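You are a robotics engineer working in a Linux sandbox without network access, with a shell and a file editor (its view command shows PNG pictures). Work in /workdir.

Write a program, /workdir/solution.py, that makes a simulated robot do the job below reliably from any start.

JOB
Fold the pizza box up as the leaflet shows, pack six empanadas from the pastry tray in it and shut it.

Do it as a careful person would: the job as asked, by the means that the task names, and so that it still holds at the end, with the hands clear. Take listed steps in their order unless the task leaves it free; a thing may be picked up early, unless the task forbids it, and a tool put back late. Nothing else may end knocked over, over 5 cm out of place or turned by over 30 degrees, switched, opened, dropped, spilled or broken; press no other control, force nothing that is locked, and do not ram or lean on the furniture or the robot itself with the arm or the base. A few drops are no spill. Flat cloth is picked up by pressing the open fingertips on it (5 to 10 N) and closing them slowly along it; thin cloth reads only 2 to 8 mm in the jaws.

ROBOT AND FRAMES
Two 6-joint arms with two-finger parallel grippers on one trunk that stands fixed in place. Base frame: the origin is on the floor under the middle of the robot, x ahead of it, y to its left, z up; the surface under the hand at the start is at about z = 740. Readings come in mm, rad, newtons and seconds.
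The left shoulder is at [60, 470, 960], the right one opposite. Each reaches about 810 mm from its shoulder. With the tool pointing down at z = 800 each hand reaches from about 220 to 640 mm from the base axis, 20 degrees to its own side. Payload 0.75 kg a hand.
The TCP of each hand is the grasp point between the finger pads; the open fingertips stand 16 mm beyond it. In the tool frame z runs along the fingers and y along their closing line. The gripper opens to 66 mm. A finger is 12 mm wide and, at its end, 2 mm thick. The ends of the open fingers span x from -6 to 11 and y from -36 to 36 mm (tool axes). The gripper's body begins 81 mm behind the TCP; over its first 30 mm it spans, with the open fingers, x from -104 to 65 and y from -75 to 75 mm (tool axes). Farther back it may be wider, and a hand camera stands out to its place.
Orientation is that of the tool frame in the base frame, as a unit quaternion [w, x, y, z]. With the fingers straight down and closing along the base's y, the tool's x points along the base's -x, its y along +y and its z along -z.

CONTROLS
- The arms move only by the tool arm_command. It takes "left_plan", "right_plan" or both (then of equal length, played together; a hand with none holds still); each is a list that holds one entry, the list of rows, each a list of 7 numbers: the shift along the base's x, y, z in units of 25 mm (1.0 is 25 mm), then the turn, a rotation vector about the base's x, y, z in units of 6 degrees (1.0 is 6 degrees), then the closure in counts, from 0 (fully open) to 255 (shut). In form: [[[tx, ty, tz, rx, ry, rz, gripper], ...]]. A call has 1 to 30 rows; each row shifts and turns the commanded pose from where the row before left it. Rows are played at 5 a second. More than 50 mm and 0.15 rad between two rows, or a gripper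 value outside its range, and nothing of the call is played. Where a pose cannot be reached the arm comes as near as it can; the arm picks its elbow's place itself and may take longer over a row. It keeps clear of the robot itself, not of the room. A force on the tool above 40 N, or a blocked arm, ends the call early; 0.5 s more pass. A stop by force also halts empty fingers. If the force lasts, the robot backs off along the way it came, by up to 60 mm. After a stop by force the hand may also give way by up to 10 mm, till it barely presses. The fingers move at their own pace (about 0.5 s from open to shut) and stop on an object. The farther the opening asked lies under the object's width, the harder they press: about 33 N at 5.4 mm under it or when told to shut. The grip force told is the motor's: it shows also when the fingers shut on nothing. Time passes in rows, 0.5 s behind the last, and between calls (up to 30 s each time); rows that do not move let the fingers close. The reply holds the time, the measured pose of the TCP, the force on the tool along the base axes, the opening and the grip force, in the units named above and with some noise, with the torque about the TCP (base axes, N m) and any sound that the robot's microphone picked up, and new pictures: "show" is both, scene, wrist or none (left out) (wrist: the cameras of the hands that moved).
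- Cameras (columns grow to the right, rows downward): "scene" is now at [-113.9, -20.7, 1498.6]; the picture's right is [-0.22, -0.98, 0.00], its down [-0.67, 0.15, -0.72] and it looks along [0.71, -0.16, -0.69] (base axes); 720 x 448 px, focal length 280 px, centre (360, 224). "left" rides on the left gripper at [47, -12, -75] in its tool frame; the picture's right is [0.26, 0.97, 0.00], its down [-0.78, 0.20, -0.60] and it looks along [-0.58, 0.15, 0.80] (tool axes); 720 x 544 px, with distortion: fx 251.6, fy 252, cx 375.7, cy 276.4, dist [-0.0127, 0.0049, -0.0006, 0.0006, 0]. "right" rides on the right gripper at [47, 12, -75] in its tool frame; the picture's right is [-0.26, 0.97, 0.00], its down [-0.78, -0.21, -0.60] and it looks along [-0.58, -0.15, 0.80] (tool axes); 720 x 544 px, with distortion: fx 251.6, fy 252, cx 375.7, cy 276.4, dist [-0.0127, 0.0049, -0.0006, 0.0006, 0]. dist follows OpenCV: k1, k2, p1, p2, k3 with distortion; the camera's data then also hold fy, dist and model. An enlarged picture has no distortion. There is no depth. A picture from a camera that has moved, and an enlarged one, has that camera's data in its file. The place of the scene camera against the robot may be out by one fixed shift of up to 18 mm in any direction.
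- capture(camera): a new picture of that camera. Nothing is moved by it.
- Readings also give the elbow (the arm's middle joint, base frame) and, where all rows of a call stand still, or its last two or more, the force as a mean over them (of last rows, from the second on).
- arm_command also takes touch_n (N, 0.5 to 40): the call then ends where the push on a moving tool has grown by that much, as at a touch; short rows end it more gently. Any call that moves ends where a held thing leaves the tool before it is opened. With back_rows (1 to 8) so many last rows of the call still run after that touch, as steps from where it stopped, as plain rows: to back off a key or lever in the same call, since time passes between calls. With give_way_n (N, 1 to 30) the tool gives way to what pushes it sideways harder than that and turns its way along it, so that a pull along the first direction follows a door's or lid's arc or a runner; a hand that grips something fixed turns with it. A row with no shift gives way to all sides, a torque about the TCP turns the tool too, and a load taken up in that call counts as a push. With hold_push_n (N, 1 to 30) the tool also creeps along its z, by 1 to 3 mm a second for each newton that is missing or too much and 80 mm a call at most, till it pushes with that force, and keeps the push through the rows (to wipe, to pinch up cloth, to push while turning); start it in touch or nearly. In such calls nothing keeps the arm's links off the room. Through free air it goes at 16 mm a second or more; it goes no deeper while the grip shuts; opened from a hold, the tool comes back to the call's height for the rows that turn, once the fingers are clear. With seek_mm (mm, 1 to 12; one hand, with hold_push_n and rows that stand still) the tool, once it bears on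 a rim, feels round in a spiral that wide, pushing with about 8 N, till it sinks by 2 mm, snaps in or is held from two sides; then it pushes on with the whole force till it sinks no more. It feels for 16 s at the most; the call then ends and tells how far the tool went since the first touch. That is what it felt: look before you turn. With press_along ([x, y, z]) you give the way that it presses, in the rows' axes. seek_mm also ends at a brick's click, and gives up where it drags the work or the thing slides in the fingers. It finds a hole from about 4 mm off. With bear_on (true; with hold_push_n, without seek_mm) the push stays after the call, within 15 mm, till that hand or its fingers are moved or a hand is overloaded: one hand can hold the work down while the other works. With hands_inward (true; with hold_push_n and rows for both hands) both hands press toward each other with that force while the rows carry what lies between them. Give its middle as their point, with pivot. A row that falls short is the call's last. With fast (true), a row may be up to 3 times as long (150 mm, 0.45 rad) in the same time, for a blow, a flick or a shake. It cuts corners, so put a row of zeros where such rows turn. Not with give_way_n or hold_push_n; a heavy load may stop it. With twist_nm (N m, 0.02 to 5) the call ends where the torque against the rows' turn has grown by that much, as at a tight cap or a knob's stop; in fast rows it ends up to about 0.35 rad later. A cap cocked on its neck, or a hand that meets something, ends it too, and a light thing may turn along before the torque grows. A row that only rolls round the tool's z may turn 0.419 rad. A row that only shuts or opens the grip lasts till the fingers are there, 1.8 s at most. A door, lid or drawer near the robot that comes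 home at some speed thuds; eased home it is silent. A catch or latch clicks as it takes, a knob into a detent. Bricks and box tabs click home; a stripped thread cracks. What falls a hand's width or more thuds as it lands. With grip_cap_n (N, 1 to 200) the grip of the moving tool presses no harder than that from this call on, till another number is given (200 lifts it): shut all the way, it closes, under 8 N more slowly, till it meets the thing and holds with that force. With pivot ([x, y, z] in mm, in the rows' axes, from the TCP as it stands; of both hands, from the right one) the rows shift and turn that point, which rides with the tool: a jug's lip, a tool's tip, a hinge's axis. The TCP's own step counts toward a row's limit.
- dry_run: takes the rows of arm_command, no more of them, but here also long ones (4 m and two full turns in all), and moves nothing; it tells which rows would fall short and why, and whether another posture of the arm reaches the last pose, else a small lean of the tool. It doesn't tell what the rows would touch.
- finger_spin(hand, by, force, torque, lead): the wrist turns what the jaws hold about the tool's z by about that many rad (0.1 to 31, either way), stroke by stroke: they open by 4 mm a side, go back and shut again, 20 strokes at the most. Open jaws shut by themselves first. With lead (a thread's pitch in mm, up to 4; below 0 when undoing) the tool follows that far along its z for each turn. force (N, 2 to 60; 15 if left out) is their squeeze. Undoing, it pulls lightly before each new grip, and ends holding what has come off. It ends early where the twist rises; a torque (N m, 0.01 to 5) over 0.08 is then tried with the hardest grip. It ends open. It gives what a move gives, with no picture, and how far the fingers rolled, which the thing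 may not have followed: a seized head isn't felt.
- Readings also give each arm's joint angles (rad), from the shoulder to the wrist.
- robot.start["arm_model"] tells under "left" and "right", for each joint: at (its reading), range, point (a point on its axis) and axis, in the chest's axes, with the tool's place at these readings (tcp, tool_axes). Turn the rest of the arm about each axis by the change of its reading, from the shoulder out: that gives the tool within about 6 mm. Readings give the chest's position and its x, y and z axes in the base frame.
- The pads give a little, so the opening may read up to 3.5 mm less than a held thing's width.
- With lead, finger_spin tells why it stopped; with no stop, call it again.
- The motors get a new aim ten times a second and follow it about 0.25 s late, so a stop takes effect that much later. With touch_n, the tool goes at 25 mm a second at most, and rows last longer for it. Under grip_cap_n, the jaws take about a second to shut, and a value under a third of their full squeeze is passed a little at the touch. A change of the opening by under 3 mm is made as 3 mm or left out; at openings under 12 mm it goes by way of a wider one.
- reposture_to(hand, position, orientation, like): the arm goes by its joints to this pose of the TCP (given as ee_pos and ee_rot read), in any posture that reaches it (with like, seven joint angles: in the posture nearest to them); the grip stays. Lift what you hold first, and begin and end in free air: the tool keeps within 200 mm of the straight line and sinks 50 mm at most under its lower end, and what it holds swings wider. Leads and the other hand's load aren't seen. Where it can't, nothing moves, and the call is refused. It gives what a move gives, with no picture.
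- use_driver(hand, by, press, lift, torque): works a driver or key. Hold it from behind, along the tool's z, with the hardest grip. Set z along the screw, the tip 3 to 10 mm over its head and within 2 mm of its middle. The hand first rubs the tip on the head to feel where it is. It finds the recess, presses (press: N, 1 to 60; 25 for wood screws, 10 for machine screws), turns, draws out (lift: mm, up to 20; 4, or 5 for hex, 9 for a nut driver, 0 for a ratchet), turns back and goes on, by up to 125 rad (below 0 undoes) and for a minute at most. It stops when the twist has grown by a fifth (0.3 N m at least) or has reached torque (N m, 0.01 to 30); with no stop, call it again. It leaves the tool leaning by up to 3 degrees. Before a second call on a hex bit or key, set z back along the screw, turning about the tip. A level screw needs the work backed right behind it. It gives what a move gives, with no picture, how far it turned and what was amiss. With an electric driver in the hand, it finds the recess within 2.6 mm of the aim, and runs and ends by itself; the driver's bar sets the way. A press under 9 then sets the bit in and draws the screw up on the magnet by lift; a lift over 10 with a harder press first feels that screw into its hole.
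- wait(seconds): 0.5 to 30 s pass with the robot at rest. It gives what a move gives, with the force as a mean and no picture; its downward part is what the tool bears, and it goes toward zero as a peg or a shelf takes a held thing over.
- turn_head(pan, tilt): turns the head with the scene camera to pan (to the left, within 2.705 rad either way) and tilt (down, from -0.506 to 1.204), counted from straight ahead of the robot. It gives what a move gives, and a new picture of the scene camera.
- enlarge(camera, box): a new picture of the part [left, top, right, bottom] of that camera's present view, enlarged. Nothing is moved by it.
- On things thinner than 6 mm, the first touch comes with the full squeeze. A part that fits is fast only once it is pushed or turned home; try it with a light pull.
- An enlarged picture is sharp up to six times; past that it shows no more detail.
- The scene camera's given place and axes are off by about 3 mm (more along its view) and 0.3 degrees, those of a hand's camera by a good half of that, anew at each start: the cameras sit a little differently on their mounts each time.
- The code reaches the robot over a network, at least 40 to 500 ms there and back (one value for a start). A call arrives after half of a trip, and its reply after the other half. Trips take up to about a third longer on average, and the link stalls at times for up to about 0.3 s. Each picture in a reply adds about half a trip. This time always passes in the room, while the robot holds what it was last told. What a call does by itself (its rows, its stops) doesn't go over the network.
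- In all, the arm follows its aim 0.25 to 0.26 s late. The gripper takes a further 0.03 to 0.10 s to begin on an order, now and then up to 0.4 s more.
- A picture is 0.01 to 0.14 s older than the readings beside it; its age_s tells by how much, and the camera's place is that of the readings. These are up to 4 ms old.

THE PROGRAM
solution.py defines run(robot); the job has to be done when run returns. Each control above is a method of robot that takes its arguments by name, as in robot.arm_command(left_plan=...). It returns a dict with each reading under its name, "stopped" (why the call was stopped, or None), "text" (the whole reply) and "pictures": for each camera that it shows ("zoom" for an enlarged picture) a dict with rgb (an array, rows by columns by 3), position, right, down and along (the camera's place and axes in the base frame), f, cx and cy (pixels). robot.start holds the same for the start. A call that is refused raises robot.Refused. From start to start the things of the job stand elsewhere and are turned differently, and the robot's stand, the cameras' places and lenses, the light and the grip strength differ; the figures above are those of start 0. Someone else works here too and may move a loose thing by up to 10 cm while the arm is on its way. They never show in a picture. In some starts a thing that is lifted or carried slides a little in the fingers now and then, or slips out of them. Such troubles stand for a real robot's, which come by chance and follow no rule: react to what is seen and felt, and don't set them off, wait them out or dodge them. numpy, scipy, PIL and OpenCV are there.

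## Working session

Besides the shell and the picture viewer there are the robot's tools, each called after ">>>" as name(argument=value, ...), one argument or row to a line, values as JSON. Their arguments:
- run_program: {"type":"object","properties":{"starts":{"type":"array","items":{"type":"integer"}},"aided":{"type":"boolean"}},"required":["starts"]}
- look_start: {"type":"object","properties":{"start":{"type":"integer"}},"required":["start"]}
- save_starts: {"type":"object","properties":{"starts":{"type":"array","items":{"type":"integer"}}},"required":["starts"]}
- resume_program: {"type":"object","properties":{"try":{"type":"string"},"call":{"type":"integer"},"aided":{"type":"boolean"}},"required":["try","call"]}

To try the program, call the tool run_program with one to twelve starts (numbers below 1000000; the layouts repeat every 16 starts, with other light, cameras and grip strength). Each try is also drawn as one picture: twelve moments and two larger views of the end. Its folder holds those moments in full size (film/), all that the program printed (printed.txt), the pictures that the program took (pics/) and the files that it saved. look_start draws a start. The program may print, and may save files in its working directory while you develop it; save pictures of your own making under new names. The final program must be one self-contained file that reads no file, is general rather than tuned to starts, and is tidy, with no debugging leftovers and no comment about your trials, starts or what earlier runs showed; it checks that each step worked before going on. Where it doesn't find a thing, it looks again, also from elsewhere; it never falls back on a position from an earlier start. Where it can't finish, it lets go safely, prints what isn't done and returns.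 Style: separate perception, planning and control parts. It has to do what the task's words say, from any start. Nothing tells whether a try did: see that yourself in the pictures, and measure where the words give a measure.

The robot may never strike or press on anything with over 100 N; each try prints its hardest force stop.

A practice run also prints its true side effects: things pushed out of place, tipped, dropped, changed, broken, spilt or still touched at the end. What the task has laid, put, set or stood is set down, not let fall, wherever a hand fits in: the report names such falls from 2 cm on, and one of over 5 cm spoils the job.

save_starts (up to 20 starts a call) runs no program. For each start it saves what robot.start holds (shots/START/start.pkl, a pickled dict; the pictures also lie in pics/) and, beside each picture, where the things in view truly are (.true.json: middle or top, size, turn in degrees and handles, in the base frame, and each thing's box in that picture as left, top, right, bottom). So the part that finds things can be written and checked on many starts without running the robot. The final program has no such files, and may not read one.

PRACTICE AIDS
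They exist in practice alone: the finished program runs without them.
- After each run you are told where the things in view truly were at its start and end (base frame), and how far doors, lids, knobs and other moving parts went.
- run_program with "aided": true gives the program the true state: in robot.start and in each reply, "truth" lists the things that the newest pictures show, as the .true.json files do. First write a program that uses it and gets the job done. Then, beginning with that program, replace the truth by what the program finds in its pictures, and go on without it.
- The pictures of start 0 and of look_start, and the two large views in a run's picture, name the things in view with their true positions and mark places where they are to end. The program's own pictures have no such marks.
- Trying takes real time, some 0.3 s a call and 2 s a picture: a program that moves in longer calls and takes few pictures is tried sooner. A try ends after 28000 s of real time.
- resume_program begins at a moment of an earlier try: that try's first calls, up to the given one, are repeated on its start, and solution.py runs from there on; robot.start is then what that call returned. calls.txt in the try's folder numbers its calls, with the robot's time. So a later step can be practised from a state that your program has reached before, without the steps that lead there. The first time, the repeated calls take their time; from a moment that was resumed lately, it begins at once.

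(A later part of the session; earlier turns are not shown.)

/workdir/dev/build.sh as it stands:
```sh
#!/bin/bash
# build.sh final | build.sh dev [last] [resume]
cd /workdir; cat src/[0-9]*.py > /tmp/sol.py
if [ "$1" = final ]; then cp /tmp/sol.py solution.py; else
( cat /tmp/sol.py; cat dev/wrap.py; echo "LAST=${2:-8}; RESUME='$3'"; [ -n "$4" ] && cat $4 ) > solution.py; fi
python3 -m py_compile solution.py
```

```bash
cd /workdir; cat src/60_plan.py
```

```text
# =============================================================================
# Planning
# =============================================================================

HOVER = 75.0
PARKED = {"left": Pose(np.array([270.0, 560, 990]), rz(-90) @ DOWN, OPEN),
          "right": Pose(np.array([280.0, -720, 1000]), DOWN, OPEN)}
WAITING = Pose(np.array([360.0, -330, 1010]), DOWN, OPEN)

# Hand poses for learning what an arm's readings are out by: place in the box frame, and turns.
VIEWPOINTS = {
    "right": [((20, 0, 190), 0, 0, 0), ((-40, 0, 200), 20, -10, -30), ((0, 60, 130), 0, -20, 70),
              ((60, -60, 150), 15, 10, -60), ((-20, -100, 150), -15, 0, 40),
              ((-60, 60, 140), 0, 20, 0)],
    "left": [((-40, 260, 200), -15, 0, -90), ((0, 300, 150), 0, 0, -70),
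             ((-20, 220, 150), -45, -10, -90), ((-60, 170, 140), -45, 0, -120),
             ((-40, 230, 170), -30, 0, -180), ((-70, 200, 120), -50, -15, -160),
             ((-70, 130, 125), -50, -10, -170)]}


def viewpoints(hand, box):
    origin = np.array([np.clip(box["x"], 370, 440), box["y"], TABLE])
    return [Pose(origin + place, rx(a) @ ry(b) @ rz(c) @ DOWN, OPEN)
            for place, a, b, c in VIEWPOINTS[hand]]


def stands(room, tray):
    """Where the box should stand for each part of the work: in reach, clear of leaflet and tray."""
    edge = float(tray[:, 1].min())
    return {"far side": (min(420, room - 202), min(-340, edge - 245)),
            "near side": (min(445, room - 134), min(-340, edge - 245)),
            "far ears": (min(410, room - 206), min(-370, edge - 245)),
            "wall top": (392, min(-305, edge - 245)),
            "front wall": (390, min(-280, edge - 215)),
            "lid": (min(425, room - 138), -335),
            "packing": (405, min(-215, edge - 138))}


def plan_drag(box, stand, tolerance):
    """From where to where a fingertip should drag the box next; None if it stands near enough."""
    goal = box.changed({"x": stand[0], "y": stand[1], "yaw": 0.0})
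    spots = (-10, 40, -70) if box["back wall"] > 8 else (-90, 40 if box["front wall"] else 80, -290)
    middle, *ends = [(box.at(0, y, CARD), goal.at(0, y, CARD)) for y in spots]
    end = max(ends, key=lambda way: norm(way[1] - way[0]))
    if norm(end[1] - end[0]) < tolerance:
        return None
    start, finish = middle if norm(middle[1] - middle[0]) > 0.65 * norm(end[1] - end[0]) else end
    return start, start + (finish - start) * (1.03 + 2 / norm(finish - start))


def drag_pose(point, height, push=0):
    return tip_pose(point + height * UP, ry(6) @ rz(90) @ DOWN, 0, -push * UP)


class Hinge:
    """Hand poses in the upright plane across a crease: x runs inward from it, and z up."""

    def __init__(self, box, x, y, heading, finger, tilt=0):
        self.origin, self.axes = box.at(x, y, 0), box.axes @ rz(heading)
        self.tilted, self.finger = box.axes @ ry(tilt) @ rz(heading), finger

    def pose(self, x, z, roll, gap, force=(0, 0), asked=None, outer=False):
        """Has the inner (or outer) fingertip at x, z, with the hand leaning inward by roll."""
        axes = self.tilted @ ry(roll) @ rz(-90 * self.finger) @ DOWN
        return tip_pose(self.origin + self.axes @ [x, 0, z], axes, gap,
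                        self.axes @ [force[0], 0, force[1]],
                        -self.finger if outer else self.finger, asked)

    def local(self, point):
        return ((point - self.origin) @ self.axes)[[0, 2]]


# A crease that is folded by strokes: where the hand works on it, the panel's length, which finger
# is the inner one, the angle to rest at, the angle to fold to, and for how long it is held there.
Crease = namedtuple("Crease", "panel x y heading length finger goal aim hold inset")
FAR_SIDE = Crease("far side", SIDE_X, 60, 180, SIDE, 1, 82, 145, 15, 42)
NEAR_SIDE = Crease("near side", -SIDE_X, 10, 0, SIDE, -1, 82, 145, 15, 42)
WALL_TOP = Crease("wall top", 0, TOP_Y, -90, TOP + INNER, -1, 31, 85, 2, 42)
FAR_WING = Crease("far wing", WING_X, -330, 180, WING, -1, 90, 158, 12, 46)
NEAR_WING = Crease("near wing", -WING_X, -330, 0, WING, 1, 90, 158, 12, 46)
LID_FLAP = Crease("flap", 0, FLAP_Y, 90, FLAP, 1, 52, 104, 8, 46)


class Stroke:
    """One finger holds the card down inside a crease and the other bears on the panel's edge;
    the hand then rolls about the first fingertip, which lifts the edge, and the jaws fold it over.
    """

    PUSH, ROLL = 21.0, 45

    def __init__(self, box, crease, aim):
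        self.hinge = Hinge(box, crease.x, crease.y, crease.heading, crease.finger)
        self.length, self.aim, self.level = crease.length, aim, CARD
        self.angle = float(np.clip(box[crease.panel], 0, 88))
        self.roll = -2.8 if self.angle < 8 else -1.0
        self.inset = min(crease.inset, 62 - self.span(0, self.angle, self.roll))
        slack = 4 if self.angle < 30 else 6
        self.gap = min(OPEN, self.span(self.inset, self.angle, self.roll) + slack)

    def span(self, inset, angle, roll):
        """The opening at which the outer finger meets the panel's edge."""
        return (inset * cos(roll) + self.length * cos(angle - roll)
                + CARD / 2 * (sin(angle - roll) - sin(roll)))

    def lifted(self, roll):
        """The panel's angle after the hand has rolled this far with the edge stuck to the pad."""
        rise = self.length * sin(self.angle - self.roll) + self.inset * (sin(roll) - sin(self.roll))
        return roll + np.degrees(np.arcsin(min(rise / self.length, 0.985)))

    def above(self, height, roll=None, gap=None, push=0):
        return self.hinge.pose(self.inset, self.level + height, self.roll if roll is None else roll,
                               self.gap if gap is None else gap, (0, -push))

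    def hover(self):
        return self.above(HOVER, 0, OPEN)

    def folding(self, angle, roll, squeeze):
        """Holds the panel at an angle, asking for an opening that is too small by squeeze."""
        if angle - roll <= 90:
            gap = self.span(self.inset, angle, roll)
            return self.hinge.pose(self.inset, self.level, roll, gap, (0, -self.PUSH),
                                   max(0, gap - squeeze))
        lever = self.inset * sin(roll) / sin(angle - roll)
        gap = self.inset * cos(roll) + lever * cos(angle - roll) + 0.5
        push = self.PUSH * np.interp(angle, [135, 160], [1, 0.6])
        inner = self.hinge.pose(self.inset, self.level, roll, gap, (0, -push), max(0, gap - squeeze))
        outer = self.hinge.pose(0, 0, roll, gap, (0, 250 / lever * cos(angle)), outer=True)
        return inner._replace(wrench=inner.wrench + outer.wrench)

    def grip(self):
        return self.folding(self.angle, self.roll, 6 if self.angle < 50 else 2)

    def fold(self):
        """The poses of the fold, and the angle and roll at its end."""
        last = self.ROLL
        while last > 20 and self.lifted(last) > self.aim:
            last -= 1
        rolls = np.linspace(self.roll, last, 13)[1:]
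        angles = np.array([self.lifted(roll) for roll in rolls])
        if angles[-1] - last > 52:
            angles += (min(self.aim, last + 90) - angles[-1]) * np.linspace(0, 1, 12) ** 3
        poses = [self.folding(angle, roll, np.interp(roll, [15, 45], [8, 4]) if angle - roll < 65 else 3)
                 for angle, roll in zip(angles, rolls)]
        end = angles[-1]
        if last + 89 <= end < self.aim and self.inset > 28:
            poses += [self.folding(angle, last, 3) for angle in np.linspace(end, self.aim, 4)[1:]]
            end = self.aim
        return poses, end, last

    def release(self, end, last):
        roll = last - (20 if end < 100 else 35)
        angle = max(end - 25, 0) if end < 50 else 0.55 * end
        gap = min(OPEN, self.span(self.inset, angle, roll) + 10)
        return [self.folding(min(end, last + 90), last, 2), self.folding(angle, roll, 0),
                self.above(0, roll, gap, 0.6 * self.PUSH), self.above(0, roll, gap),
                self.above(8, roll, gap), self.above(8, min(roll, 10), min(OPEN, gap + 8))]


def ear_pose(box, ear, angle, height, gap, push=0):
    """The fingers astride an ear that is turned in by this angle."""
    side, end = 1 if "far" in ear else -1, 1 if "front" in ear else -1
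    axes = box.axes @ ry(side * (90 - box[PANELS[ear].parent])) @ rz(side * end * angle)
    tip = box.at(side * SIDE_X, end * EAR_Y, CARD / 2) + axes @ [0, 34 * end, height]
    return tip_pose(tip, axes @ rz(-90 * side * end) @ DOWN, gap, -push * UP)


def front_hinge(box, along, finger=-1, tilt=0):
    return Hinge(box, along, WALL_Y, -90, finger, tilt)


def strip_pose(box, wall, top, inner, push=0, reach=31, clear=0):
    """The left hand's outer finger against the outside of wall top and inner wall."""
    total = wall + top + inner
    root = np.array([0, CARD / 2]) + WALL * swing(wall) + TOP * swing(wall + top)
    if total > 54:
        spot = root + (reach - TOP) * swing(total) + (CARD / 2 + clear) * swing(total - 90)
    else:
        edge = root + INNER * swing(total) + CARD / 2 * swing(total - 90)
        spot = edge - (TOP + INNER - reach) * swing(54) + clear * swing(-36)
    return front_hinge(box, -75, 1, -15).pose(
        *spot, np.interp(total, [60, 140, 180], [-36, -40, -45]),
        np.interp(total, [130, 165], [OPEN, 8]), push * swing(total + 90), outer=True)


def side_wall_pose(box, gap, back=0, push=0):
    """The left hand astride the near side wall, to hold the box down."""
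    axes = box.axes @ rx(-33) @ rz(-90) @ DOWN
    return tip_pose(box.at(-SIDE_X, 50, 30) - back * axes[:, 2], axes, gap, -push * UP)


def wing_pose(box, angle, gap, back=0):
    """The right hand astride the near wing, with lid and back wall raised by this angle."""
    axes = box.axes @ rx(-0.42 * angle) @ ry(7) @ rz(90) @ DOWN
    spot = box.at(0, -WALL_Y, CARD / 2) + box.axes @ rx(-angle) @ [3 - WING_X, -WALL - 150, 24]
    return Pose(spot - (8 + back) * axes[:, 2], axes, gap)


def on_lid(wall, lid, reach):
    """The point (Y, z) of the lid that lies this far from its crease."""
    return np.array([-WALL_Y, CARD / 2]) + WALL * swing(wall) + reach * swing(wall + lid)


def behind_pose(box, spot, lean=45, push=0):
    """The shut right hand, coming from behind the box, with its tip at a point (Y, z)."""
    return tip_pose(box.at(0, *spot), box.axes @ rx(lean) @ rz(90) @ DOWN, 0, -push * UP)


def lid_pose(box, wall, lid, reach, push=0, clear=0):
    """The right hand's tip on the outside of the lid."""
    spot = on_lid(wall, lid, reach) + (2 + clear) * swing(wall + lid - 90)
    return behind_pose(box, spot, np.interp(wall + lid, [60, 150], [45, 30]), push)


AJAR = 68


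def tuck_pose(box, flap, depth=28, clear=0, push=0):
    """The shut left hand's slanted side against the flap's edge, with the lid ajar."""
    y, z = on_lid(90, AJAR, LID) + FLAP * swing(90 + AJAR + flap)
    tip = box.at(-40, y + 3.5 + clear - depth * np.tan(np.radians(10)), z - depth)
    return tip_pose(tip, box.axes @ rx(-30) @ DOWN, 0, box.axes @ [0, -push, 0])


SLOTS = [(x, y) for y in (-60, -2, 56) for x in (52, -52)]
BODY = np.array(list(itertools.product((-104, 65), (-75, 75), (-81, -111))), float)
TIPS = np.array(list(itertools.product((-6, 11), (-31, 31), (TIP,))), float)
CARRY, OVER_WALL = 44.0, 62.0


def grip_pose(empanada, spin, lean, tilt):
    """The fingers astride an empanada, their tips just clear of what it lies on."""
    axes = rz(empanada.yaw + spin) @ ry(lean) @ rx(tilt) @ DOWN
    height = empanada.floor + 3.5 - 0.06 * abs(tilt) - (TIPS @ axes[2]).min()
    point = np.array([*empanada.centre, height])
    return Pose(point - np.array([*axes[:2, 2], 0]) * (height - empanada.floor - 12) / -axes[2, 2],
                axes, OPEN - abs(tilt) / 2)


def allowed(arm, pose, height, room):
    """The joints for a pose if the arm has it to spare and the hand's body is clear, else None."""
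    body = pose.point + BODY @ pose.axes.T
    if body[:, 2].min() < TABLE + height or (body[:, 0] > room + 0.45 * (body[:, 2] - TABLE)).any():
        return None
    joints = arm.model.solve(pose)
    if joints is None or joints[2] < 0.68 or joints[4] < 0.2 or abs(joints[[3, 5]]).max() > 2.8:
        return None
    point, axes, _, _ = forward(arm.hand, joints)
    away, aside = np.degrees(np.arcsin([-axes[0, 2], abs(axes[1, 2])]))
    plate = np.interp(away, [-30, 0, 8, 24], [300, 255, 231, 215]) + aside * (0.4 if away > 0 else 0)
    return joints if point[0] + 8 * axes[0, 2] > plate else None


def plan_carry(arm, source, target, height, room):
    """The easiest pair of grip poses, with its cost, for taking an empanada to a place; or None."""
    best = None
    for lean, tilt in itertools.product(range(-36, 37, 4), range(-18, 19, 6)):
        effort = abs(lean) + 3.5 * abs(tilt)
        if best and effort > best[0]:
            continue
        ends = [[(pose, joints) for pose in (grip_pose(thing, spin, lean, tilt) for spin in (0, 180))
                 if (joints := allowed(arm, pose, floor, room)) is not None]
                for thing, floor in ((source, 42), (target, height))]
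        for (pick, a), (place, b) in itertools.product(*ends):
            cost = effort + 5 * abs(a - b).sum() + 3 * (abs(a[5]) + abs(b[5]))
            if np.degrees(norm(rotvec(pick.axes @ place.axes.T))) < 150 > np.degrees(abs(a[5] - b[5])):
                best = min(best or (np.inf,), (cost, pick, place), key=lambda plan: plan[0])
    return best


def carry_path(box, pick, place):
    """From pick to over place, low down except where the way crosses one of the box's walls."""
    spin, way = rotvec(place.axes @ pick.axes.T), place.point - pick.point
    poses = [shifted(pick, CARRY * UP, 0)]
    for t in np.linspace(0, 1, int(norm(way) / 25) + 2)[1:]:
        x, y, _ = box.local(pick.point + t * way)
        outside = max(abs(x) - SIDE_X, abs(y) - WALL_Y)
        lift = np.interp(abs(outside), [65, 90], [OVER_WALL, CARRY])
        poses.append(Pose(pick.point + t * way + lift * UP, rotation(t * spin) @ pick.axes, 0))
    return poses


def free_spots(tray, others):
    """Places on the tray with room for an empanada and the fingers, nearest the right arm first."""
    spots = []
    for side in (tray[1] - tray[0], tray[2] - tray[1]):
        yaw = float(np.degrees(np.arctan2(side[1], side[0])))
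        axes = rz(yaw)[:2, :2]
        low, high = (tray @ axes).min(axis=0) + [60, 48], (tray @ axes).max(axis=0) - [60, 48]
        for spot in itertools.product(*np.linspace(low, high, 9).T):
            centre = axes @ spot
            if not any(cv2.rotatedRectangleIntersection((tuple(centre), (108, 88), yaw),
                                                        (tuple(e.centre), (95, 47), e.yaw))[0]
                       for e in others):
                spots.append(Empanada(centre, yaw))
    return sorted(spots, key=lambda spot: norm(spot.centre - shoulder("right")[:2]))
```

```bash
cd /workdir; cat src/70_job.py
```

```text
# =============================================================================
# Job
# =============================================================================

EARS = ("near front ear", "near back ear", "far back ear", "far front ear")
LOCKED = dict.fromkeys(("far side", "near side", "far front ear", "near front ear",
                        "front wall", "wall top", "inner wall"), 90.0)


def about(angle, reach, step=3.0):
    return angle + np.arange(-reach, reach + 0.1, step)


def drift(before, after):
    """How far the front or the lid of the box has moved between two sightings."""
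    return max(norm(after.at(0, y, 0) - before.at(0, y, 0)) for y in (110, -290))


class Job:
    """The steps of the work. Each looks, acts, and looks again to see whether it is done."""

    def __init__(self, robot):
        self.link = Link(robot)
        self.left, self.right = Arm(self.link, "left"), Arm(self.link, "right")
        self.camera = SceneCamera(self.link)
        self.box = self.tray = self.room = None

    def steps(self):
        return [("finding the box, the tray and the leaflet", self.survey),
                ("folding the side walls up", self.fold_sides),
                ("turning the ears in", self.fold_ears),
                ("folding the front wall up and over", self.fold_front),
                ("locking the tabs", self.lock_tabs),
                ("folding the wings and the flap", self.fold_lid),
                ("raising the back wall", self.raise_back),
                ("packing six empanadas", self.pack),
                ("shutting the lid", self.shut)]

    # ---- looking ------------------------------------------------------------

    def look(self, arm=None, *folds):
        """Brings the box model up to date; the hand's camera, if used, also corrects its arm."""
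        for attempt in range(3):
            if attempt:
                self.park()
                arm = None
            scene = self.camera.enlarge(np.vstack(self.box.outlines()), 45 + 60 * attempt)
            wrist = arm.view() if arm else None
            doubt = max(1.0, 6 / (len(arm.model.samples) + 1)) if arm else 1.0
            box, seen = track(self.box, scene, wrist, doubt, folds)
            if agreement(box, scene) > 0.45:
                if arm and agreement(box, seen) > 0.5 and norm(seen.position - wrist.position) < 8 * doubt:
                    arm.calibrate(wrist, seen)
                moved, self.box = drift(self.box, box), box
                return moved
        raise Failure("the box cannot be made out")

    def calibrate(self, arm):
        for pose in viewpoints(arm.hand, self.box) * 2:
            if len(arm.model.samples) >= len(VIEWPOINTS[arm.hand]):
                return
            if arm.model.solve(pose) is not None:
                arm.travel(pose, hold=2)
                self.look(arm)
        if len(arm.model.samples) < 4:
            raise Failure(f"the {arm.hand} hand's camera does not make out the box")

    def look_at_tray(self):
        for attempt in range(3):
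            if attempt:
                self.park()
            tray = find_tray(self.camera.enlarge(TRAY_SIDE, 100 * attempt))
            if tray is not None:
                self.tray = tray
                return
        raise Failure("the tray with the empanadas cannot be made out")

    def survey(self):
        self.park()
        for pan, tilt in ((-0.2, 0.85), (-0.45, 0.95), (0.05, 0.75)):
            view = self.camera.turn(pan, tilt)
            self.box = self.camera.calibrate(slide(Box(420.0, -300.0, 0.0), view, 300, 180))
            if agreement(self.box, self.camera.show(self.box)) > 0.6:
                break
            self.camera.error[:] = 0
        else:
            raise Failure("the flat box cannot be made out")
        self.calibrate(self.right)
        shift = np.r_[-self.right.model.base[:2], 0]
        self.right.model.shift(shift)
        self.camera.error[:3] += shift
        self.park()
        self.look()
        self.room = find_room(self.camera.enlarge(FAR_SIDE_OF_TABLE, 0), self.box)
        self.look_at_tray()

    # ---- moving about -------------------------------------------------------

    def park(self, *arms):
        for arm in arms or (self.left, self.right):
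            if norm(arm.goal.point - PARKED[arm.hand].point) > 40:
                arm.rise(130)
                arm.travel(PARKED[arm.hand])

    def let_go(self):
        for arm in (self.right, self.left):
            with suppress(Failure, self.link.robot.Refused):
                if arm.goal.point[2] < TABLE + 130:
                    arm.attempt(shifted(arm.goal, 0, min(OPEN, arm.gap + 14)), hold=3)
                    arm.rise(130)

    def insist(self, attempt, tries, trouble):
        """Repeats an attempt till it tells that its aim is reached; backs off where it is blocked."""
        for count in range(tries):
            try:
                if attempt(count):
                    return
            except Blocked:
                self.let_go()
                self.look()
        raise Failure(trouble)

    def place(self, stand, tolerance=11):
        """Drags the box with a fingertip till it stands square at its place for some of the work."""
        stand, arm = stands(self.room, self.tray)[stand], self.right

        def drag(count):
            way = plan_drag(self.box, stand, tolerance + max(0, 2 * (count - 5)))
            if way is None:
                return True
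            start, finish = way
            arm.travel(drag_pose(start, 80))
            if self.look() < 10:
                arm.move(drag_pose(start, 11))
                arm.push(drag_pose(start, -2), drag_pose(start, 0, 6), step=5, hold=0)
                arm.push(drag_pose(finish, 0, 6), drag_pose(finish, 0), drag_pose(finish, 80),
                         step=10)
                x, y, _ = self.box.origin + 0.7 * (finish - start)
                self.box = self.box.changed({"x": x, "y": y})
                self.look()
            return False

        self.insist(drag, 14, "the box cannot be dragged into place")

    # ---- folding ------------------------------------------------------------

    def land(self, stroke):
        """Sets the inner fingertip on the card, feeling for its level and mending any miss."""
        arm, hinge = self.right, stroke.hinge
        arm.travel(stroke.above(HOVER))
        arm.move(stroke.above(14))
        for _ in range(3):
            arm.push(stroke.above(4), stroke.above(-3), step=4)
            x, z = hinge.local(arm.fingertip(hinge.finger))
            stroke.level = z if z > stroke.level - 2.5 else z - 1
            if abs(x - stroke.inset) < 2:
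                return
            arm.nudge(0.8 * (stroke.inset - x) * hinge.axes[:, 0])
            arm.push(stroke.above(14), hold=0)

    def stroke(self, crease, aim, squeeze):
        arm, stroke = self.right, Stroke(self.box, crease, aim)
        self.land(stroke)
        going = arm.attempt(stroke.above(0, push=stroke.PUSH), stroke.grip(), hold=4,
                            grip_cap_n=squeeze)
        x, _ = stroke.hinge.local(arm.fingertip(crease.finger))
        if going and x < stroke.inset - 2.5:
            stroke.inset = x
            going = arm.attempt(stroke.grip(), hold=2)
        poses, end, roll = stroke.fold()
        if going and arm.attempt(*poses):
            self.link.wait(crease.hold if end >= aim - 1 else 1.5)
            arm.attempt(*stroke.release(end, roll), hold=0)
        arm.move(stroke.hover(), hold=2, grip_cap_n=200)
        return end >= aim - 1

    def fold(self, crease, stand):
        """Strokes a panel up till it rests at its goal."""
        aim, squeeze, before, complete = crease.aim, 12, None, False

        def attempt(_):
            nonlocal aim, squeeze, before, complete
            self.right.travel(Stroke(self.box, crease, aim).hover(), hold=2)
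            self.look(self.right, {crease.panel: np.arange(-3, 126, 3.0)})
            angle = self.box[crease.panel]
            if angle >= crease.goal:
                return True
            if plan_drag(self.box, stands(self.room, self.tray)[stand], 32):
                self.place(stand)
                return False
            if complete and angle > crease.goal - 10:
                aim = min(aim + 6, 168)
            elif before is not None:
                squeeze = min(squeeze + 4, 20) if angle < before + 8 else 12
            before, complete = angle, self.stroke(crease, aim, squeeze)
            return False

        self.place(stand)
        self.insist(attempt, 16, f"the {crease.panel} does not stay folded")

    def fold_sides(self):
        self.fold(FAR_SIDE, "far side")
        self.fold(NEAR_SIDE, "near side")

    def turn_ear(self, ear, count):
        arm, side = self.right, PANELS[ear].parent
        self.place("far ears" if "far" in ear else "near side", 16)
        arm.travel(ear_pose(self.box, ear, self.box[ear], HOVER, 26), hold=2)
        self.look(arm, {side: about(self.box[side], 12)}, {ear: np.arange(-30, 121, 3.0)})
        box, angle, aim = self.box, self.box[ear], min(152 + 4 * count, 164)
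        if angle >= 72:
            return True
        arm.move(ear_pose(box, ear, angle, 60, 26))
        arm.move(ear_pose(box, ear, angle, 22, 26))
        arm.push(ear_pose(box, ear, angle, 22, 0), hold=3, grip_cap_n=15)
        arm.push(*(ear_pose(box, ear, a, 22, 0, 4) for a in np.linspace(angle, aim, 16)), turn=8)
        self.link.wait(5)
        arm.push(*(ear_pose(box, ear, a, 22, 0) for a in np.linspace(aim, 0.6 * aim, 6)),
                 ear_pose(box, ear, 0.6 * aim, 22, 22), turn=8, grip_cap_n=200)
        arm.move(ear_pose(box, ear, 0.6 * aim, HOVER, 22), hold=2)
        self.look(arm, {ear: np.arange(-30, 121, 3.0)}, {side: about(box[side], 12)})
        return self.box[ear] >= 72

    def fold_ears(self):
        for ear in EARS:
            self.insist(partial(self.turn_ear, ear), 4, f"the {ear} does not stay in")

    def raise_front(self):
        """The right hand holds the base down while the left rolls the front wall up and over."""
        left, right = self.left, self.right
        right.travel(front_hinge(self.box, 75, tilt=8).pose(150, 80, 10, 0))
        wall, top = self.box["front wall"], self.box["wall top"]
        left.travel(front_hinge(self.box, -75, 1, -15).pose(-110, 130, -25, OPEN, outer=True))
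        left.move(strip_pose(self.box, wall, top, 0, reach=80, clear=8), hold=2)
        if self.look(left) > 12:
            raise Blocked("the box has moved")
        box = self.box
        holder = front_hinge(box, 75, tilt=8)
        right.move(holder.pose(150, 16, 10, 0))
        right.push(holder.pose(150, 3, 10, 0), holder.pose(150, 3, 10, 0, (0, -16)), step=5)
        for reach, clear in ((80, 8), (50, 5), (33, 4)):
            left.move(strip_pose(box, wall, top, 0, reach=reach, clear=clear))
        for angles, push in (((0, top + 6), 0), ((6, 50), 2), ((15, 60), 5), ((28, 62), 5),
                             ((42, 62), 5), ((58, 62), 5), ((72, 62), 5)):
            if angles[0] > wall - 5:
                left.move(strip_pose(box, *angles, 0, push), step=8)
        for way in ((84, 62, 0, 5, 32), (92, 64, 0, 6, 34), (92, 78, 0, 7, 36), (91, 90, 0, 8, 37),
                    (91, 92, 15, 13, 37)):
            left.push(strip_pose(box, *way), step=8)
        right.push(holder.pose(150, 3, 10, 0), holder.pose(150, 90, 10, 0), hold=0)

    def push_inner_wall(self):
        """The right hand takes over from the left, and squeezes the inner wall to the front wall."""
        left, right = self.left, self.right
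        hinge = front_hinge(self.box, 75, tilt=8)
        right.move(hinge.pose(41, 85, 0, 56))
        right.move(hinge.pose(41, 56, 0, 56))
        right.push(*(hinge.pose(x, z, 0, gap, (0, -push)) for x, z, gap, push in (
            (41, 42, 56, 4), (40, 36, 54, 10), (38, 30, 50, 12), (35, 24, 45, 10), (33, 22, 36, 7))),
            step=6)
        left.move(shifted(left.goal, [0, 0, 60]), shifted(left.goal, [0, 120, 110]))
        for x, z, gap, push in ((30, 15, 32, 9), (26, 11, 28, 11), (23, 9, 25, 11)):
            right.push(hinge.pose(x, z, 0, gap, (0, -push), gap - 3), step=6, hold=2)
        right.push(hinge.pose(22, 9, 0, 23, (0, -10), 0), hold=4)
        for roll in (-8, -16, -8, 0) * 3:
            gap = right.gap
            right.push(hinge.pose(gap * cos(roll) - 1.5, 8 - gap * sin(roll), roll, gap, (0, -6), 0),
                       hold=4)
            if roll == 0 and right.gap < 16:
                break
        right.push(shifted(right.goal, 0, 30), hold=2)
        right.rise(95)

    def fold_front(self):
        def attempt(_):
            self.place("front wall")
            self.raise_front()
            self.push_inner_wall()
            self.box = self.box.changed(LOCKED)
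            self.look(None, {"front wall": np.arange(30, 100, 3.0)})
            return self.box["front wall"] > 80

        self.look_at_tray()
        self.fold(WALL_TOP, "wall top")
        self.place("front wall")
        self.park(self.right)
        self.calibrate(self.left)
        self.link.clicks = 0
        self.insist(attempt, 3, "the front wall does not stay up")
        self.park(self.left)

    def lock_tabs(self):
        """Pinches the inner wall upright over its slots and presses it down till both tabs click."""
        arm = self.right

        def attempt(count):
            along = (0, 60, -60)[count % 3]
            arm.travel(front_hinge(self.box, along).pose(20, HOVER, 0, 30), hold=2)
            self.look(arm)
            hinge = front_hinge(self.box, along)
            for height in (HOVER, 18, 6):
                arm.move(hinge.pose(20, height, 0, 30))
            arm.push(hinge.pose(11, 6, 0, 12, (0, -2), 0), hold=6)
            arm.push(shifted(arm.goal, 0, 30), hold=2)
            arm.rise(HOVER + TIP)
            self.look(arm)
            hinge = front_hinge(self.box, along)
            arm.move(hinge.pose(4, 70, 0, 0), hold=2)
            arm.move(hinge.pose(4, 60, 0, 0))
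            for push in (8, 16, 23, 30):
                if self.link.clicks < 2:
                    arm.push(hinge.pose(4, 53, 0, 0, (0, -push)), hold=4)
            arm.push(hinge.pose(4, 53, 0, 0), hinge.pose(4, 90, 0, 0))
            return self.link.clicks >= 2

        self.insist(attempt, 5, "the tabs do not click home")
        self.box = self.box.changed(LOCKED)
        self.look()

    def fold_lid(self):
        for crease in (FAR_WING, NEAR_WING, LID_FLAP):
            self.fold(crease, "lid")

    def raise_back(self):
        """The left hand holds the box while the right lifts the lid by a wing to crease the back."""
        left, right = self.left, self.right

        def attempt(count):
            self.place("packing")
            right.travel(wing_pose(self.box, 0, 26, 80))
            left.travel(side_wall_pose(self.box, 36, 90), hold=2)
            if self.look(left) > 12:
                return False
            box, start, top = self.box, max(0.0, self.box["back wall"]), 72 + 6 * count
            for back in (45, 0, 0):
                left.move(side_wall_pose(box, 36, back))
            left.push(side_wall_pose(box, 0), hold=5, grip_cap_n=25)
            left.push(side_wall_pose(box, 0, push=10))
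            right.move(wing_pose(box, start, 26, 80), wing_pose(box, start, 26, 35))
            right.move(wing_pose(box, start, 26))
            right.push(wing_pose(box, start, 0), hold=5, grip_cap_n=8)
            right.push(*(wing_pose(box, angle, 0) for angle in np.linspace(start, top, 14)), step=12)
            self.link.wait(8)
            right.push(*(wing_pose(box, angle, 0) for angle in np.linspace(top, 26, 8)))
            right.push(wing_pose(box, 26, 26), hold=2, grip_cap_n=200)
            right.move(wing_pose(box, 26, 26, 70))
            left.push(side_wall_pose(box, 0), side_wall_pose(box, 30), hold=3, grip_cap_n=200)
            left.move(side_wall_pose(box, 30, 70))
            self.park(left)
            right.travel(WAITING)
            self.box = box.changed({"back wall": 18.0})
            self.look(None, {"back wall": np.arange(-2, 50, 1.0)}, {"lid": about(0, 3, 1)})
            return self.box["back wall"] + self.box["lid"] >= 12

        self.look_at_tray()
        self.insist(attempt, 4, "the back wall does not stay raised")

    # ---- packing ------------------------------------------------------------

    def carry(self, arm, empanada, target, height):
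        """Takes an empanada to a place, after a closer look at it. Tells whether it got there."""
        _, pick, place = plan_carry(arm, empanada, target, height, self.room)
        arm.travel(shifted(pick, 70 * UP), hold=2)
        found = [e for e in find_empanadas(arm.view(), empanada.centre, 120)
                 if norm(e.centre - empanada.centre) < 35]
        plan = found and plan_carry(arm, found[0]._replace(floor=empanada.floor), target, height,
                                    self.room)
        if not plan:
            return False
        _, pick, place = plan
        arm.travel(shifted(pick, 70 * UP))
        for lift in (38, 8, 0):
            arm.move(shifted(pick, lift * UP))
        if not self.grip(arm, pick) or not arm.attempt(*carry_path(self.box, pick, place)):
            arm.push(shifted(arm.goal, 0, 56), hold=2, grip_cap_n=200)
            arm.rise(95)
            return False
        arm.note_bias()
        for lift in (25, 8):
            arm.move(shifted(place, lift * UP, 0))
        arm.push(shifted(place, 0.5 * UP, 0))
        arm.push(shifted(place, 0.5 * UP, 56), hold=2, grip_cap_n=200)
        arm.move(shifted(place, 85 * UP, 56))
        return True

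    def grip(self, arm, pick):
        """Shuts the fingers too gently to dent pastry. Tells whether they hold an empanada."""
        arm.push(shifted(pick, 0, 0), hold=8, grip_cap_n=4)
        lift = 0
        for _ in range(6):
            gap = arm.gap
            arm.push(shifted(pick, lift * UP, 0))
            if abs(arm.gap - gap) < 0.5:
                if arm.gap < 51 or lift > 3:
                    break
                lift += 2
        return 25 < arm.gap < 54

    def pack_one(self, _):
        left, right = self.left, self.right
        self.park(left)
        right.travel(WAITING)
        self.look()
        box, view = self.box, self.camera.enlarge(np.vstack([TRAY_SIDE, self.box.outlines()[0]]), 0)
        free = [slot for slot in SLOTS
                if warm_share(view, box.at(*slot, 22), box.axes, (25, 10)) < 0.4]
        if not free:
            return True
        tray = find_tray(view)
        self.tray = self.tray if tray is None else tray
        loose = self.find_loose(view)
        target = Empanada(box.at(*free[0], 0)[:2], box["yaw"], TABLE + CARD)
        for empanada in loose:
            if plan_carry(right, empanada, target, 60, self.room):
                self.carry(right, empanada, target, 60)
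                return False
        for empanada, spot in itertools.product(loose, free_spots(self.tray, loose)[::3]):
            if plan_carry(left, empanada, spot, 42, self.room) and \
                    plan_carry(right, spot, target, 60, self.room):
                self.carry(left, empanada, spot, 42)
                return False
        raise Failure("no empanada is in reach")

    def find_loose(self, view):
        """The empanadas outside the box, nearest the right arm first."""
        middle = self.tray.mean(axis=0)
        for attempt in range(2):
            if attempt:
                self.left.travel(Pose(np.r_[np.maximum(middle, [300, 0]), TABLE + 190],
                                      rz(-90) @ DOWN, OPEN), hold=2)
                view = self.left.view()
                self.park(self.left)
            found = [e for e in find_empanadas(view, middle, 350)
                     if (abs(self.box.local(np.r_[e.centre, TABLE])[:2]) > [SIDE_X, WALL_Y]).any()]
            on_tray = [e for e in found if cv2.pointPolygonTest(self.tray, tuple(e.centre), True) > -25]
            beside = [e._replace(floor=TABLE) for e in found if e.centre[1] < self.tray[:, 1].max()]
            if on_tray or beside:
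                return sorted(on_tray or beside, key=lambda e: norm(e.centre - shoulder("right")[:2]))
        raise Failure("no more empanadas can be found")

    def pack(self):
        self.insist(self.pack_one, 26, "not all six empanadas are in the box")

    # ---- shutting -----------------------------------------------------------

    def bring_lid_over(self):
        """The right hand's tip gets behind the lid and swings it over till it is ajar."""
        arm, box = self.right, self.box
        wall, lid = box["back wall"], box["lid"]
        if wall + lid < 45:
            end = on_lid(wall, lid, LID)
            arm.travel(behind_pose(box, end + [-60, 108]))
            arm.move(behind_pose(box, end + [-42, 8]))
            arm.move(behind_pose(box, [end[0] + 15, max(end[1] - 47, 12)]))
            corners = [(wall - 10, lid), (30, 8), (60, 12), (90, 12), (90, 40), (90, AJAR)]
        else:
            arm.travel(shifted(lid_pose(box, wall, lid, 188, clear=40), 50 * UP))
            arm.move(lid_pose(box, wall, lid, 188, clear=40), lid_pose(box, wall, lid, 188, clear=8))
            corners = [(wall, lid), (90, min(lid, AJAR)), (90, AJAR)]
        angles = np.vstack([np.linspace(a, b, 5)[1:] for a, b in zip(corners, corners[1:])])
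        arm.push(*(lid_pose(box, *pair, 188) for pair in angles), step=15)
        arm.move(*(lid_pose(box, 90, AJAR, reach) for reach in (160, 130, 110)), step=10)
        self.box = box.changed({"back wall": 90.0, "lid": float(AJAR)})

    def tuck_and_press(self):
        """The left hand guides the flap inside the front wall while the right presses the lid home."""
        left, right = self.left, self.right
        left.travel(tuck_pose(self.box, self.box["flap"], -20, 45), hold=2)
        self.look(left, {"lid": about(AJAR, 8, 1)}, {"flap": about(self.box["flap"], 21)})
        box, flap = self.box, self.box["flap"]
        for clear in (25, 8, 2):
            left.move(tuck_pose(box, flap, clear=clear))
        for angle in (70, 80, 90, 100, 106):
            if angle > flap:
                left.push(tuck_pose(box, angle, push=min(5, (angle - 50) / 6)), step=4)
        for lid, push in ((72, 3), (76, 5), (80, 6), (83, 6)):
            right.push(lid_pose(box, 90, lid, 110, push), step=4)
        left.move(shifted(left.goal, box.axes @ [0, 12, 4]), shifted(left.goal, box.axes @ [0, 70, 70]))
        right.push(lid_pose(box, 90, 90, 110, 5), lid_pose(box, 90, 90, 110, 9), step=5, hold=3)
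        right.push(lid_pose(box, 90, 90, 110), lid_pose(box, 90, 80, 110), lid_pose(box, 90, 40, 110))

    def look_at_lid(self):
        self.park()
        self.link.wait(5)
        self.box = self.box.changed({"back wall": 90.0, "lid": 90.0})
        self.look(None, {"back wall": np.arange(14, 95, 4.0), "lid": np.arange(-4, 97, 2.0)})
        return self.box["back wall"] > 83 and self.box["back wall"] + self.box["lid"] > 175

    def shut(self):
        def attempt(_):
            with suppress(Blocked):
                self.bring_lid_over()
                self.tuck_and_press()
            self.let_go()
            return self.look_at_lid()

        self.insist(attempt, 4, "the lid does not stay shut")


def run(robot):
    job = Job(robot)
    steps = job.steps()
    for index, (_, step) in enumerate(steps):
        try:
            step()
        except (Failure, robot.Refused) as trouble:
            job.let_go()
            print(f"Stopped, as {trouble}. Not done:", "; ".join(name for name, _ in steps[index:]))
            return
    print("The box is folded, holds six empanadas and is shut.")
```

```bash
cd /workdir; bash dev/build.sh dev 8
```

```text
(no output)
```

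>>> run_program(
  starts=[3,9],
  aided=true,
)

```text
start 3: the program ran to its end; ended at 94 s after 47 calls; force stops 0; side effects: none; picture: runs/057_start3/film.png
truly, at the start (base frame, mm): pizza box middle [447.0, -328.0, 741.0], turned -178.0 degrees; empanada middle [448.0, 58.0, 758.0], turned -75.0 degrees; pizza box inside top [447.0, -330.0, 743.0], turned -178.0 degrees; empanada middle [367.0, 41.0, 758.0], turned -81.0 degrees; empanada middle [529.0, 75.0, 758.0], turned -82.0 degrees; empanada middle [506.0, 189.0, 758.0], turned -76.0 degrees; empanada middle [343.0, 155.0, 758.0], turned -74.0 degrees; empanada middle [424.0, 172.0, 758.0], turned -80.0 degrees; pastry tray middle [437.0, 115.0, 746.0], turned -78.0 degrees; pizza box right front ear middle [291.0, -197.0, 741.0], turned to 0.0 degrees (shut 90.0, open 0.0); pizza box wall top middle [440.0, -164.0, 741.0], turned to -0.0 degrees (shut 90.0, open 0.0); pizza box inner wall middle [439.0, -137.0, 741.0], turned to 0.0 degrees (shut 90.0, open 0.0); pizza box front wall middle [442.0, -192.0, 741.0], turned to -0.0 degrees (shut 90.0, open 0.0); pizza box right side middle [296.0, -334.0, 741.0], turned to 0.0 degrees (shut 90.0, open 0.0); pizza box left front ear middle [592.0, -185.0, 741.0], turned to 0.0 degrees (shut 90.0, open 0.0); pizza box right back ear middle [302.0, -470.0, 741.0], turned to 0.0 degrees (shut 90.0, open 0.0)
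truly, at the end (base frame, mm): pizza box middle [447.0, -328.0, 741.0], turned -178.0 degrees; empanada middle [448.0, 58.0, 758.0], turned -75.0 degrees; pizza box inside top [447.0, -330.0, 743.0], turned -178.0 degrees; empanada middle [367.0, 41.0, 758.0], turned -81.0 degrees; empanada middle [529.0, 75.0, 758.0], turned -82.0 degrees; empanada middle [506.0, 189.0, 758.0], turned -76.0 degrees; empanada middle [343.0, 155.0, 758.0], turned -74.0 degrees; empanada middle [424.0, 172.0, 758.0], turned -80.0 degrees; pizza box front wall middle [442.0, -192.0, 741.0], turned to -0.0 degrees (shut 90.0, open 0.0); pizza box right front ear middle [291.0, -197.0, 741.0], turned to 0.0 degrees (shut 90.0, open 0.0); pizza box wall top middle [440.0, -164.0, 741.0], turned to -0.0 degrees (shut 90.0, open 0.0); pizza box right side middle [296.0, -334.0, 741.0], turned to 0.0 degrees (shut 90.0, open 0.0); pizza box inner wall middle [439.0, -137.0, 741.0], turned to 0.0 degrees (shut 90.0, open 0.0); pizza box left front ear middle [592.0, -185.0, 741.0], turned to 0.0 degrees (shut 90.0, open 0.0); pizza box back wall middle [453.0, -464.0, 741.0], turned to -0.0 degrees (shut 90.0, open 0.0); pizza box right back ear middle [302.0, -470.0, 741.0], turned to 0.0 degrees (shut 90.0, open 0.0)
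truly, parts that move: pizza box right front ear turns from 90 (shut) to 0 (open) degrees: 0 at the start, 0 to 0 on the way, 0 at the end; pizza box wall top turns from 90 (shut) to 0 (open) degrees: -0 at the start, -0 to -0 on the way, -0 at the end; pizza box inner wall turns from 90 (shut) to 0 (open) degrees: 0 at the start, 0 to 0 on the way, 0 at the end; pizza box front wall turns from 90 (shut) to 0 (open) degrees: -0 at the start, -0 to -0 on the way, -0 at the end; pizza box right side turns from 90 (shut) to 0 (open) degrees: 0 at the start, 0 to 0 on the way, 0 at the end; pizza box left front ear turns from 90 (shut) to 0 (open) degrees: 0 at the start, 0 to 0 on the way, 0 at the end; pizza box right back ear turns from 90 (shut) to 0 (open) degrees: 0 at the start, 0 to 0 on the way, 0 at the end; pizza box lid turns from 90 (shut) to 0 (open) degrees: 0 at the start, 0 to 0 on the way, 0 at the end

start 9: the program ran to its end; ended at 1232 s after 626 calls; force stops 1, the hardest at 40 N; side effects: none; picture: runs/057_start9/film.png
truly, at the start (base frame, mm): pizza box middle [373.0, -314.0, 741.0], turned 172.0 degrees; empanada middle [408.0, 30.0, 758.0], turned -97.0 degrees; pizza box inside top [373.0, -315.0, 743.0], turned 172.0 degrees; empanada middle [414.0, 146.0, 758.0], turned -91.0 degrees; empanada middle [248.0, 155.0, 758.0], turned -89.0 degrees; empanada middle [325.0, 34.0, 758.0], turned -90.0 degrees; empanada middle [331.0, 150.0, 758.0], turned -95.0 degrees; empanada middle [242.0, 39.0, 758.0], turned -96.0 degrees; pastry tray middle [328.0, 92.0, 746.0], turned -93.0 degrees; pizza box front wall middle [392.0, -179.0, 741.0], turned to -0.0 degrees (shut 90.0, open 0.0); pizza box wall top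 middle [396.0, -151.0, 741.0], turned to -0.0 degrees (shut 90.0, open 0.0); pizza box inner wall middle [400.0, -124.0, 741.0], turned to 0.0 degrees (shut 90.0, open 0.0); pizza box left front ear middle [542.0, -198.0, 741.0], turned to 0.0 degrees (shut 90.0, open 0.0); pizza box left side middle [523.0, -335.0, 741.0], turned to 0.0 degrees (shut 90.0, open 0.0); pizza box right front ear middle [243.0, -157.0, 741.0], turned to 0.0 degrees (shut 90.0, open 0.0); pizza box right side middle [224.0, -293.0, 741.0], turned to 0.0 degrees (shut 90.0, open 0.0)
truly, at the end (base frame, mm): pizza box middle [389.0, -282.0, 742.0], turned -177.0 degrees; empanada middle [408.0, 30.0, 758.0], turned -97.0 degrees; pizza box inside top [389.0, -283.0, 743.0], turned -177.0 degrees; empanada middle [414.0, 146.0, 758.0], turned -91.0 degrees; empanada middle [248.0, 155.0, 758.0], turned -89.0 degrees; empanada middle [325.0, 34.0, 758.0], turned -90.0 degrees; empanada middle [331.0, 150.0, 758.0], turned -95.0 degrees; empanada middle [242.0, 39.0, 758.0], turned -96.0 degrees; pizza box lid flap middle [412.0, -675.0, 742.0], turned to 0.0 degrees (shut 90.0, open 0.0); pizza box right lid wing middle [263.0, -560.0, 742.0], turned to 0.1 degrees (shut 90.0, open 0.0); pizza box lid middle [404.0, -548.0, 741.0], turned to 0.0 degrees (shut 90.0, open 0.0); pizza box right back ear middle [292.0, -399.0, 770.0], turned to 82.3 degrees (shut 90.0, open 0.0); pizza box left lid wing middle [546.0, -544.0, 742.0], turned to 0.1 degrees (shut 90.0, open 0.0); pizza box back wall middle [397.0, -418.0, 742.0], turned to -0.0 degrees (shut 90.0, open 0.0)
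truly, parts that move: pizza box front wall turns from 90 (shut) to 0 (open) degrees: -0 at the start, -0.1 to 44.2 on the way, 16.5 at the end; pizza box wall top turns from 90 (shut) to 0 (open) degrees: -0 at the start, -0 to 84.1 on the way, 39.9 at the end; pizza box inner wall turns from 90 (shut) to 0 (open) degrees: 0 at the start, -1.3 to 12 on the way, -0.2 at the end; pizza box left front ear turns from 90 (shut) to 0 (open) degrees: 0 at the start, -25.2 to 145.1 on the way, 85.3 at the end; pizza box left side turns from 90 (shut) to 0 (open) degrees: 0 at the start, 0 to 145.2 on the way, 83.4 at the end; pizza box right front ear turns from 90 (shut) to 0 (open) degrees: 0 at the start, -24.7 to 0.1 on the way, -13.7 at the end; pizza box right side turns from 90 (shut) to 0 (open) degrees: 0 at the start, 0 to 144.9 on the way, 80 at the end; pizza box back wall turns from 90 (shut) to 0 (open) degrees: -0 at the start, -0.1 to 1.3 on the way, -0 at the end
```

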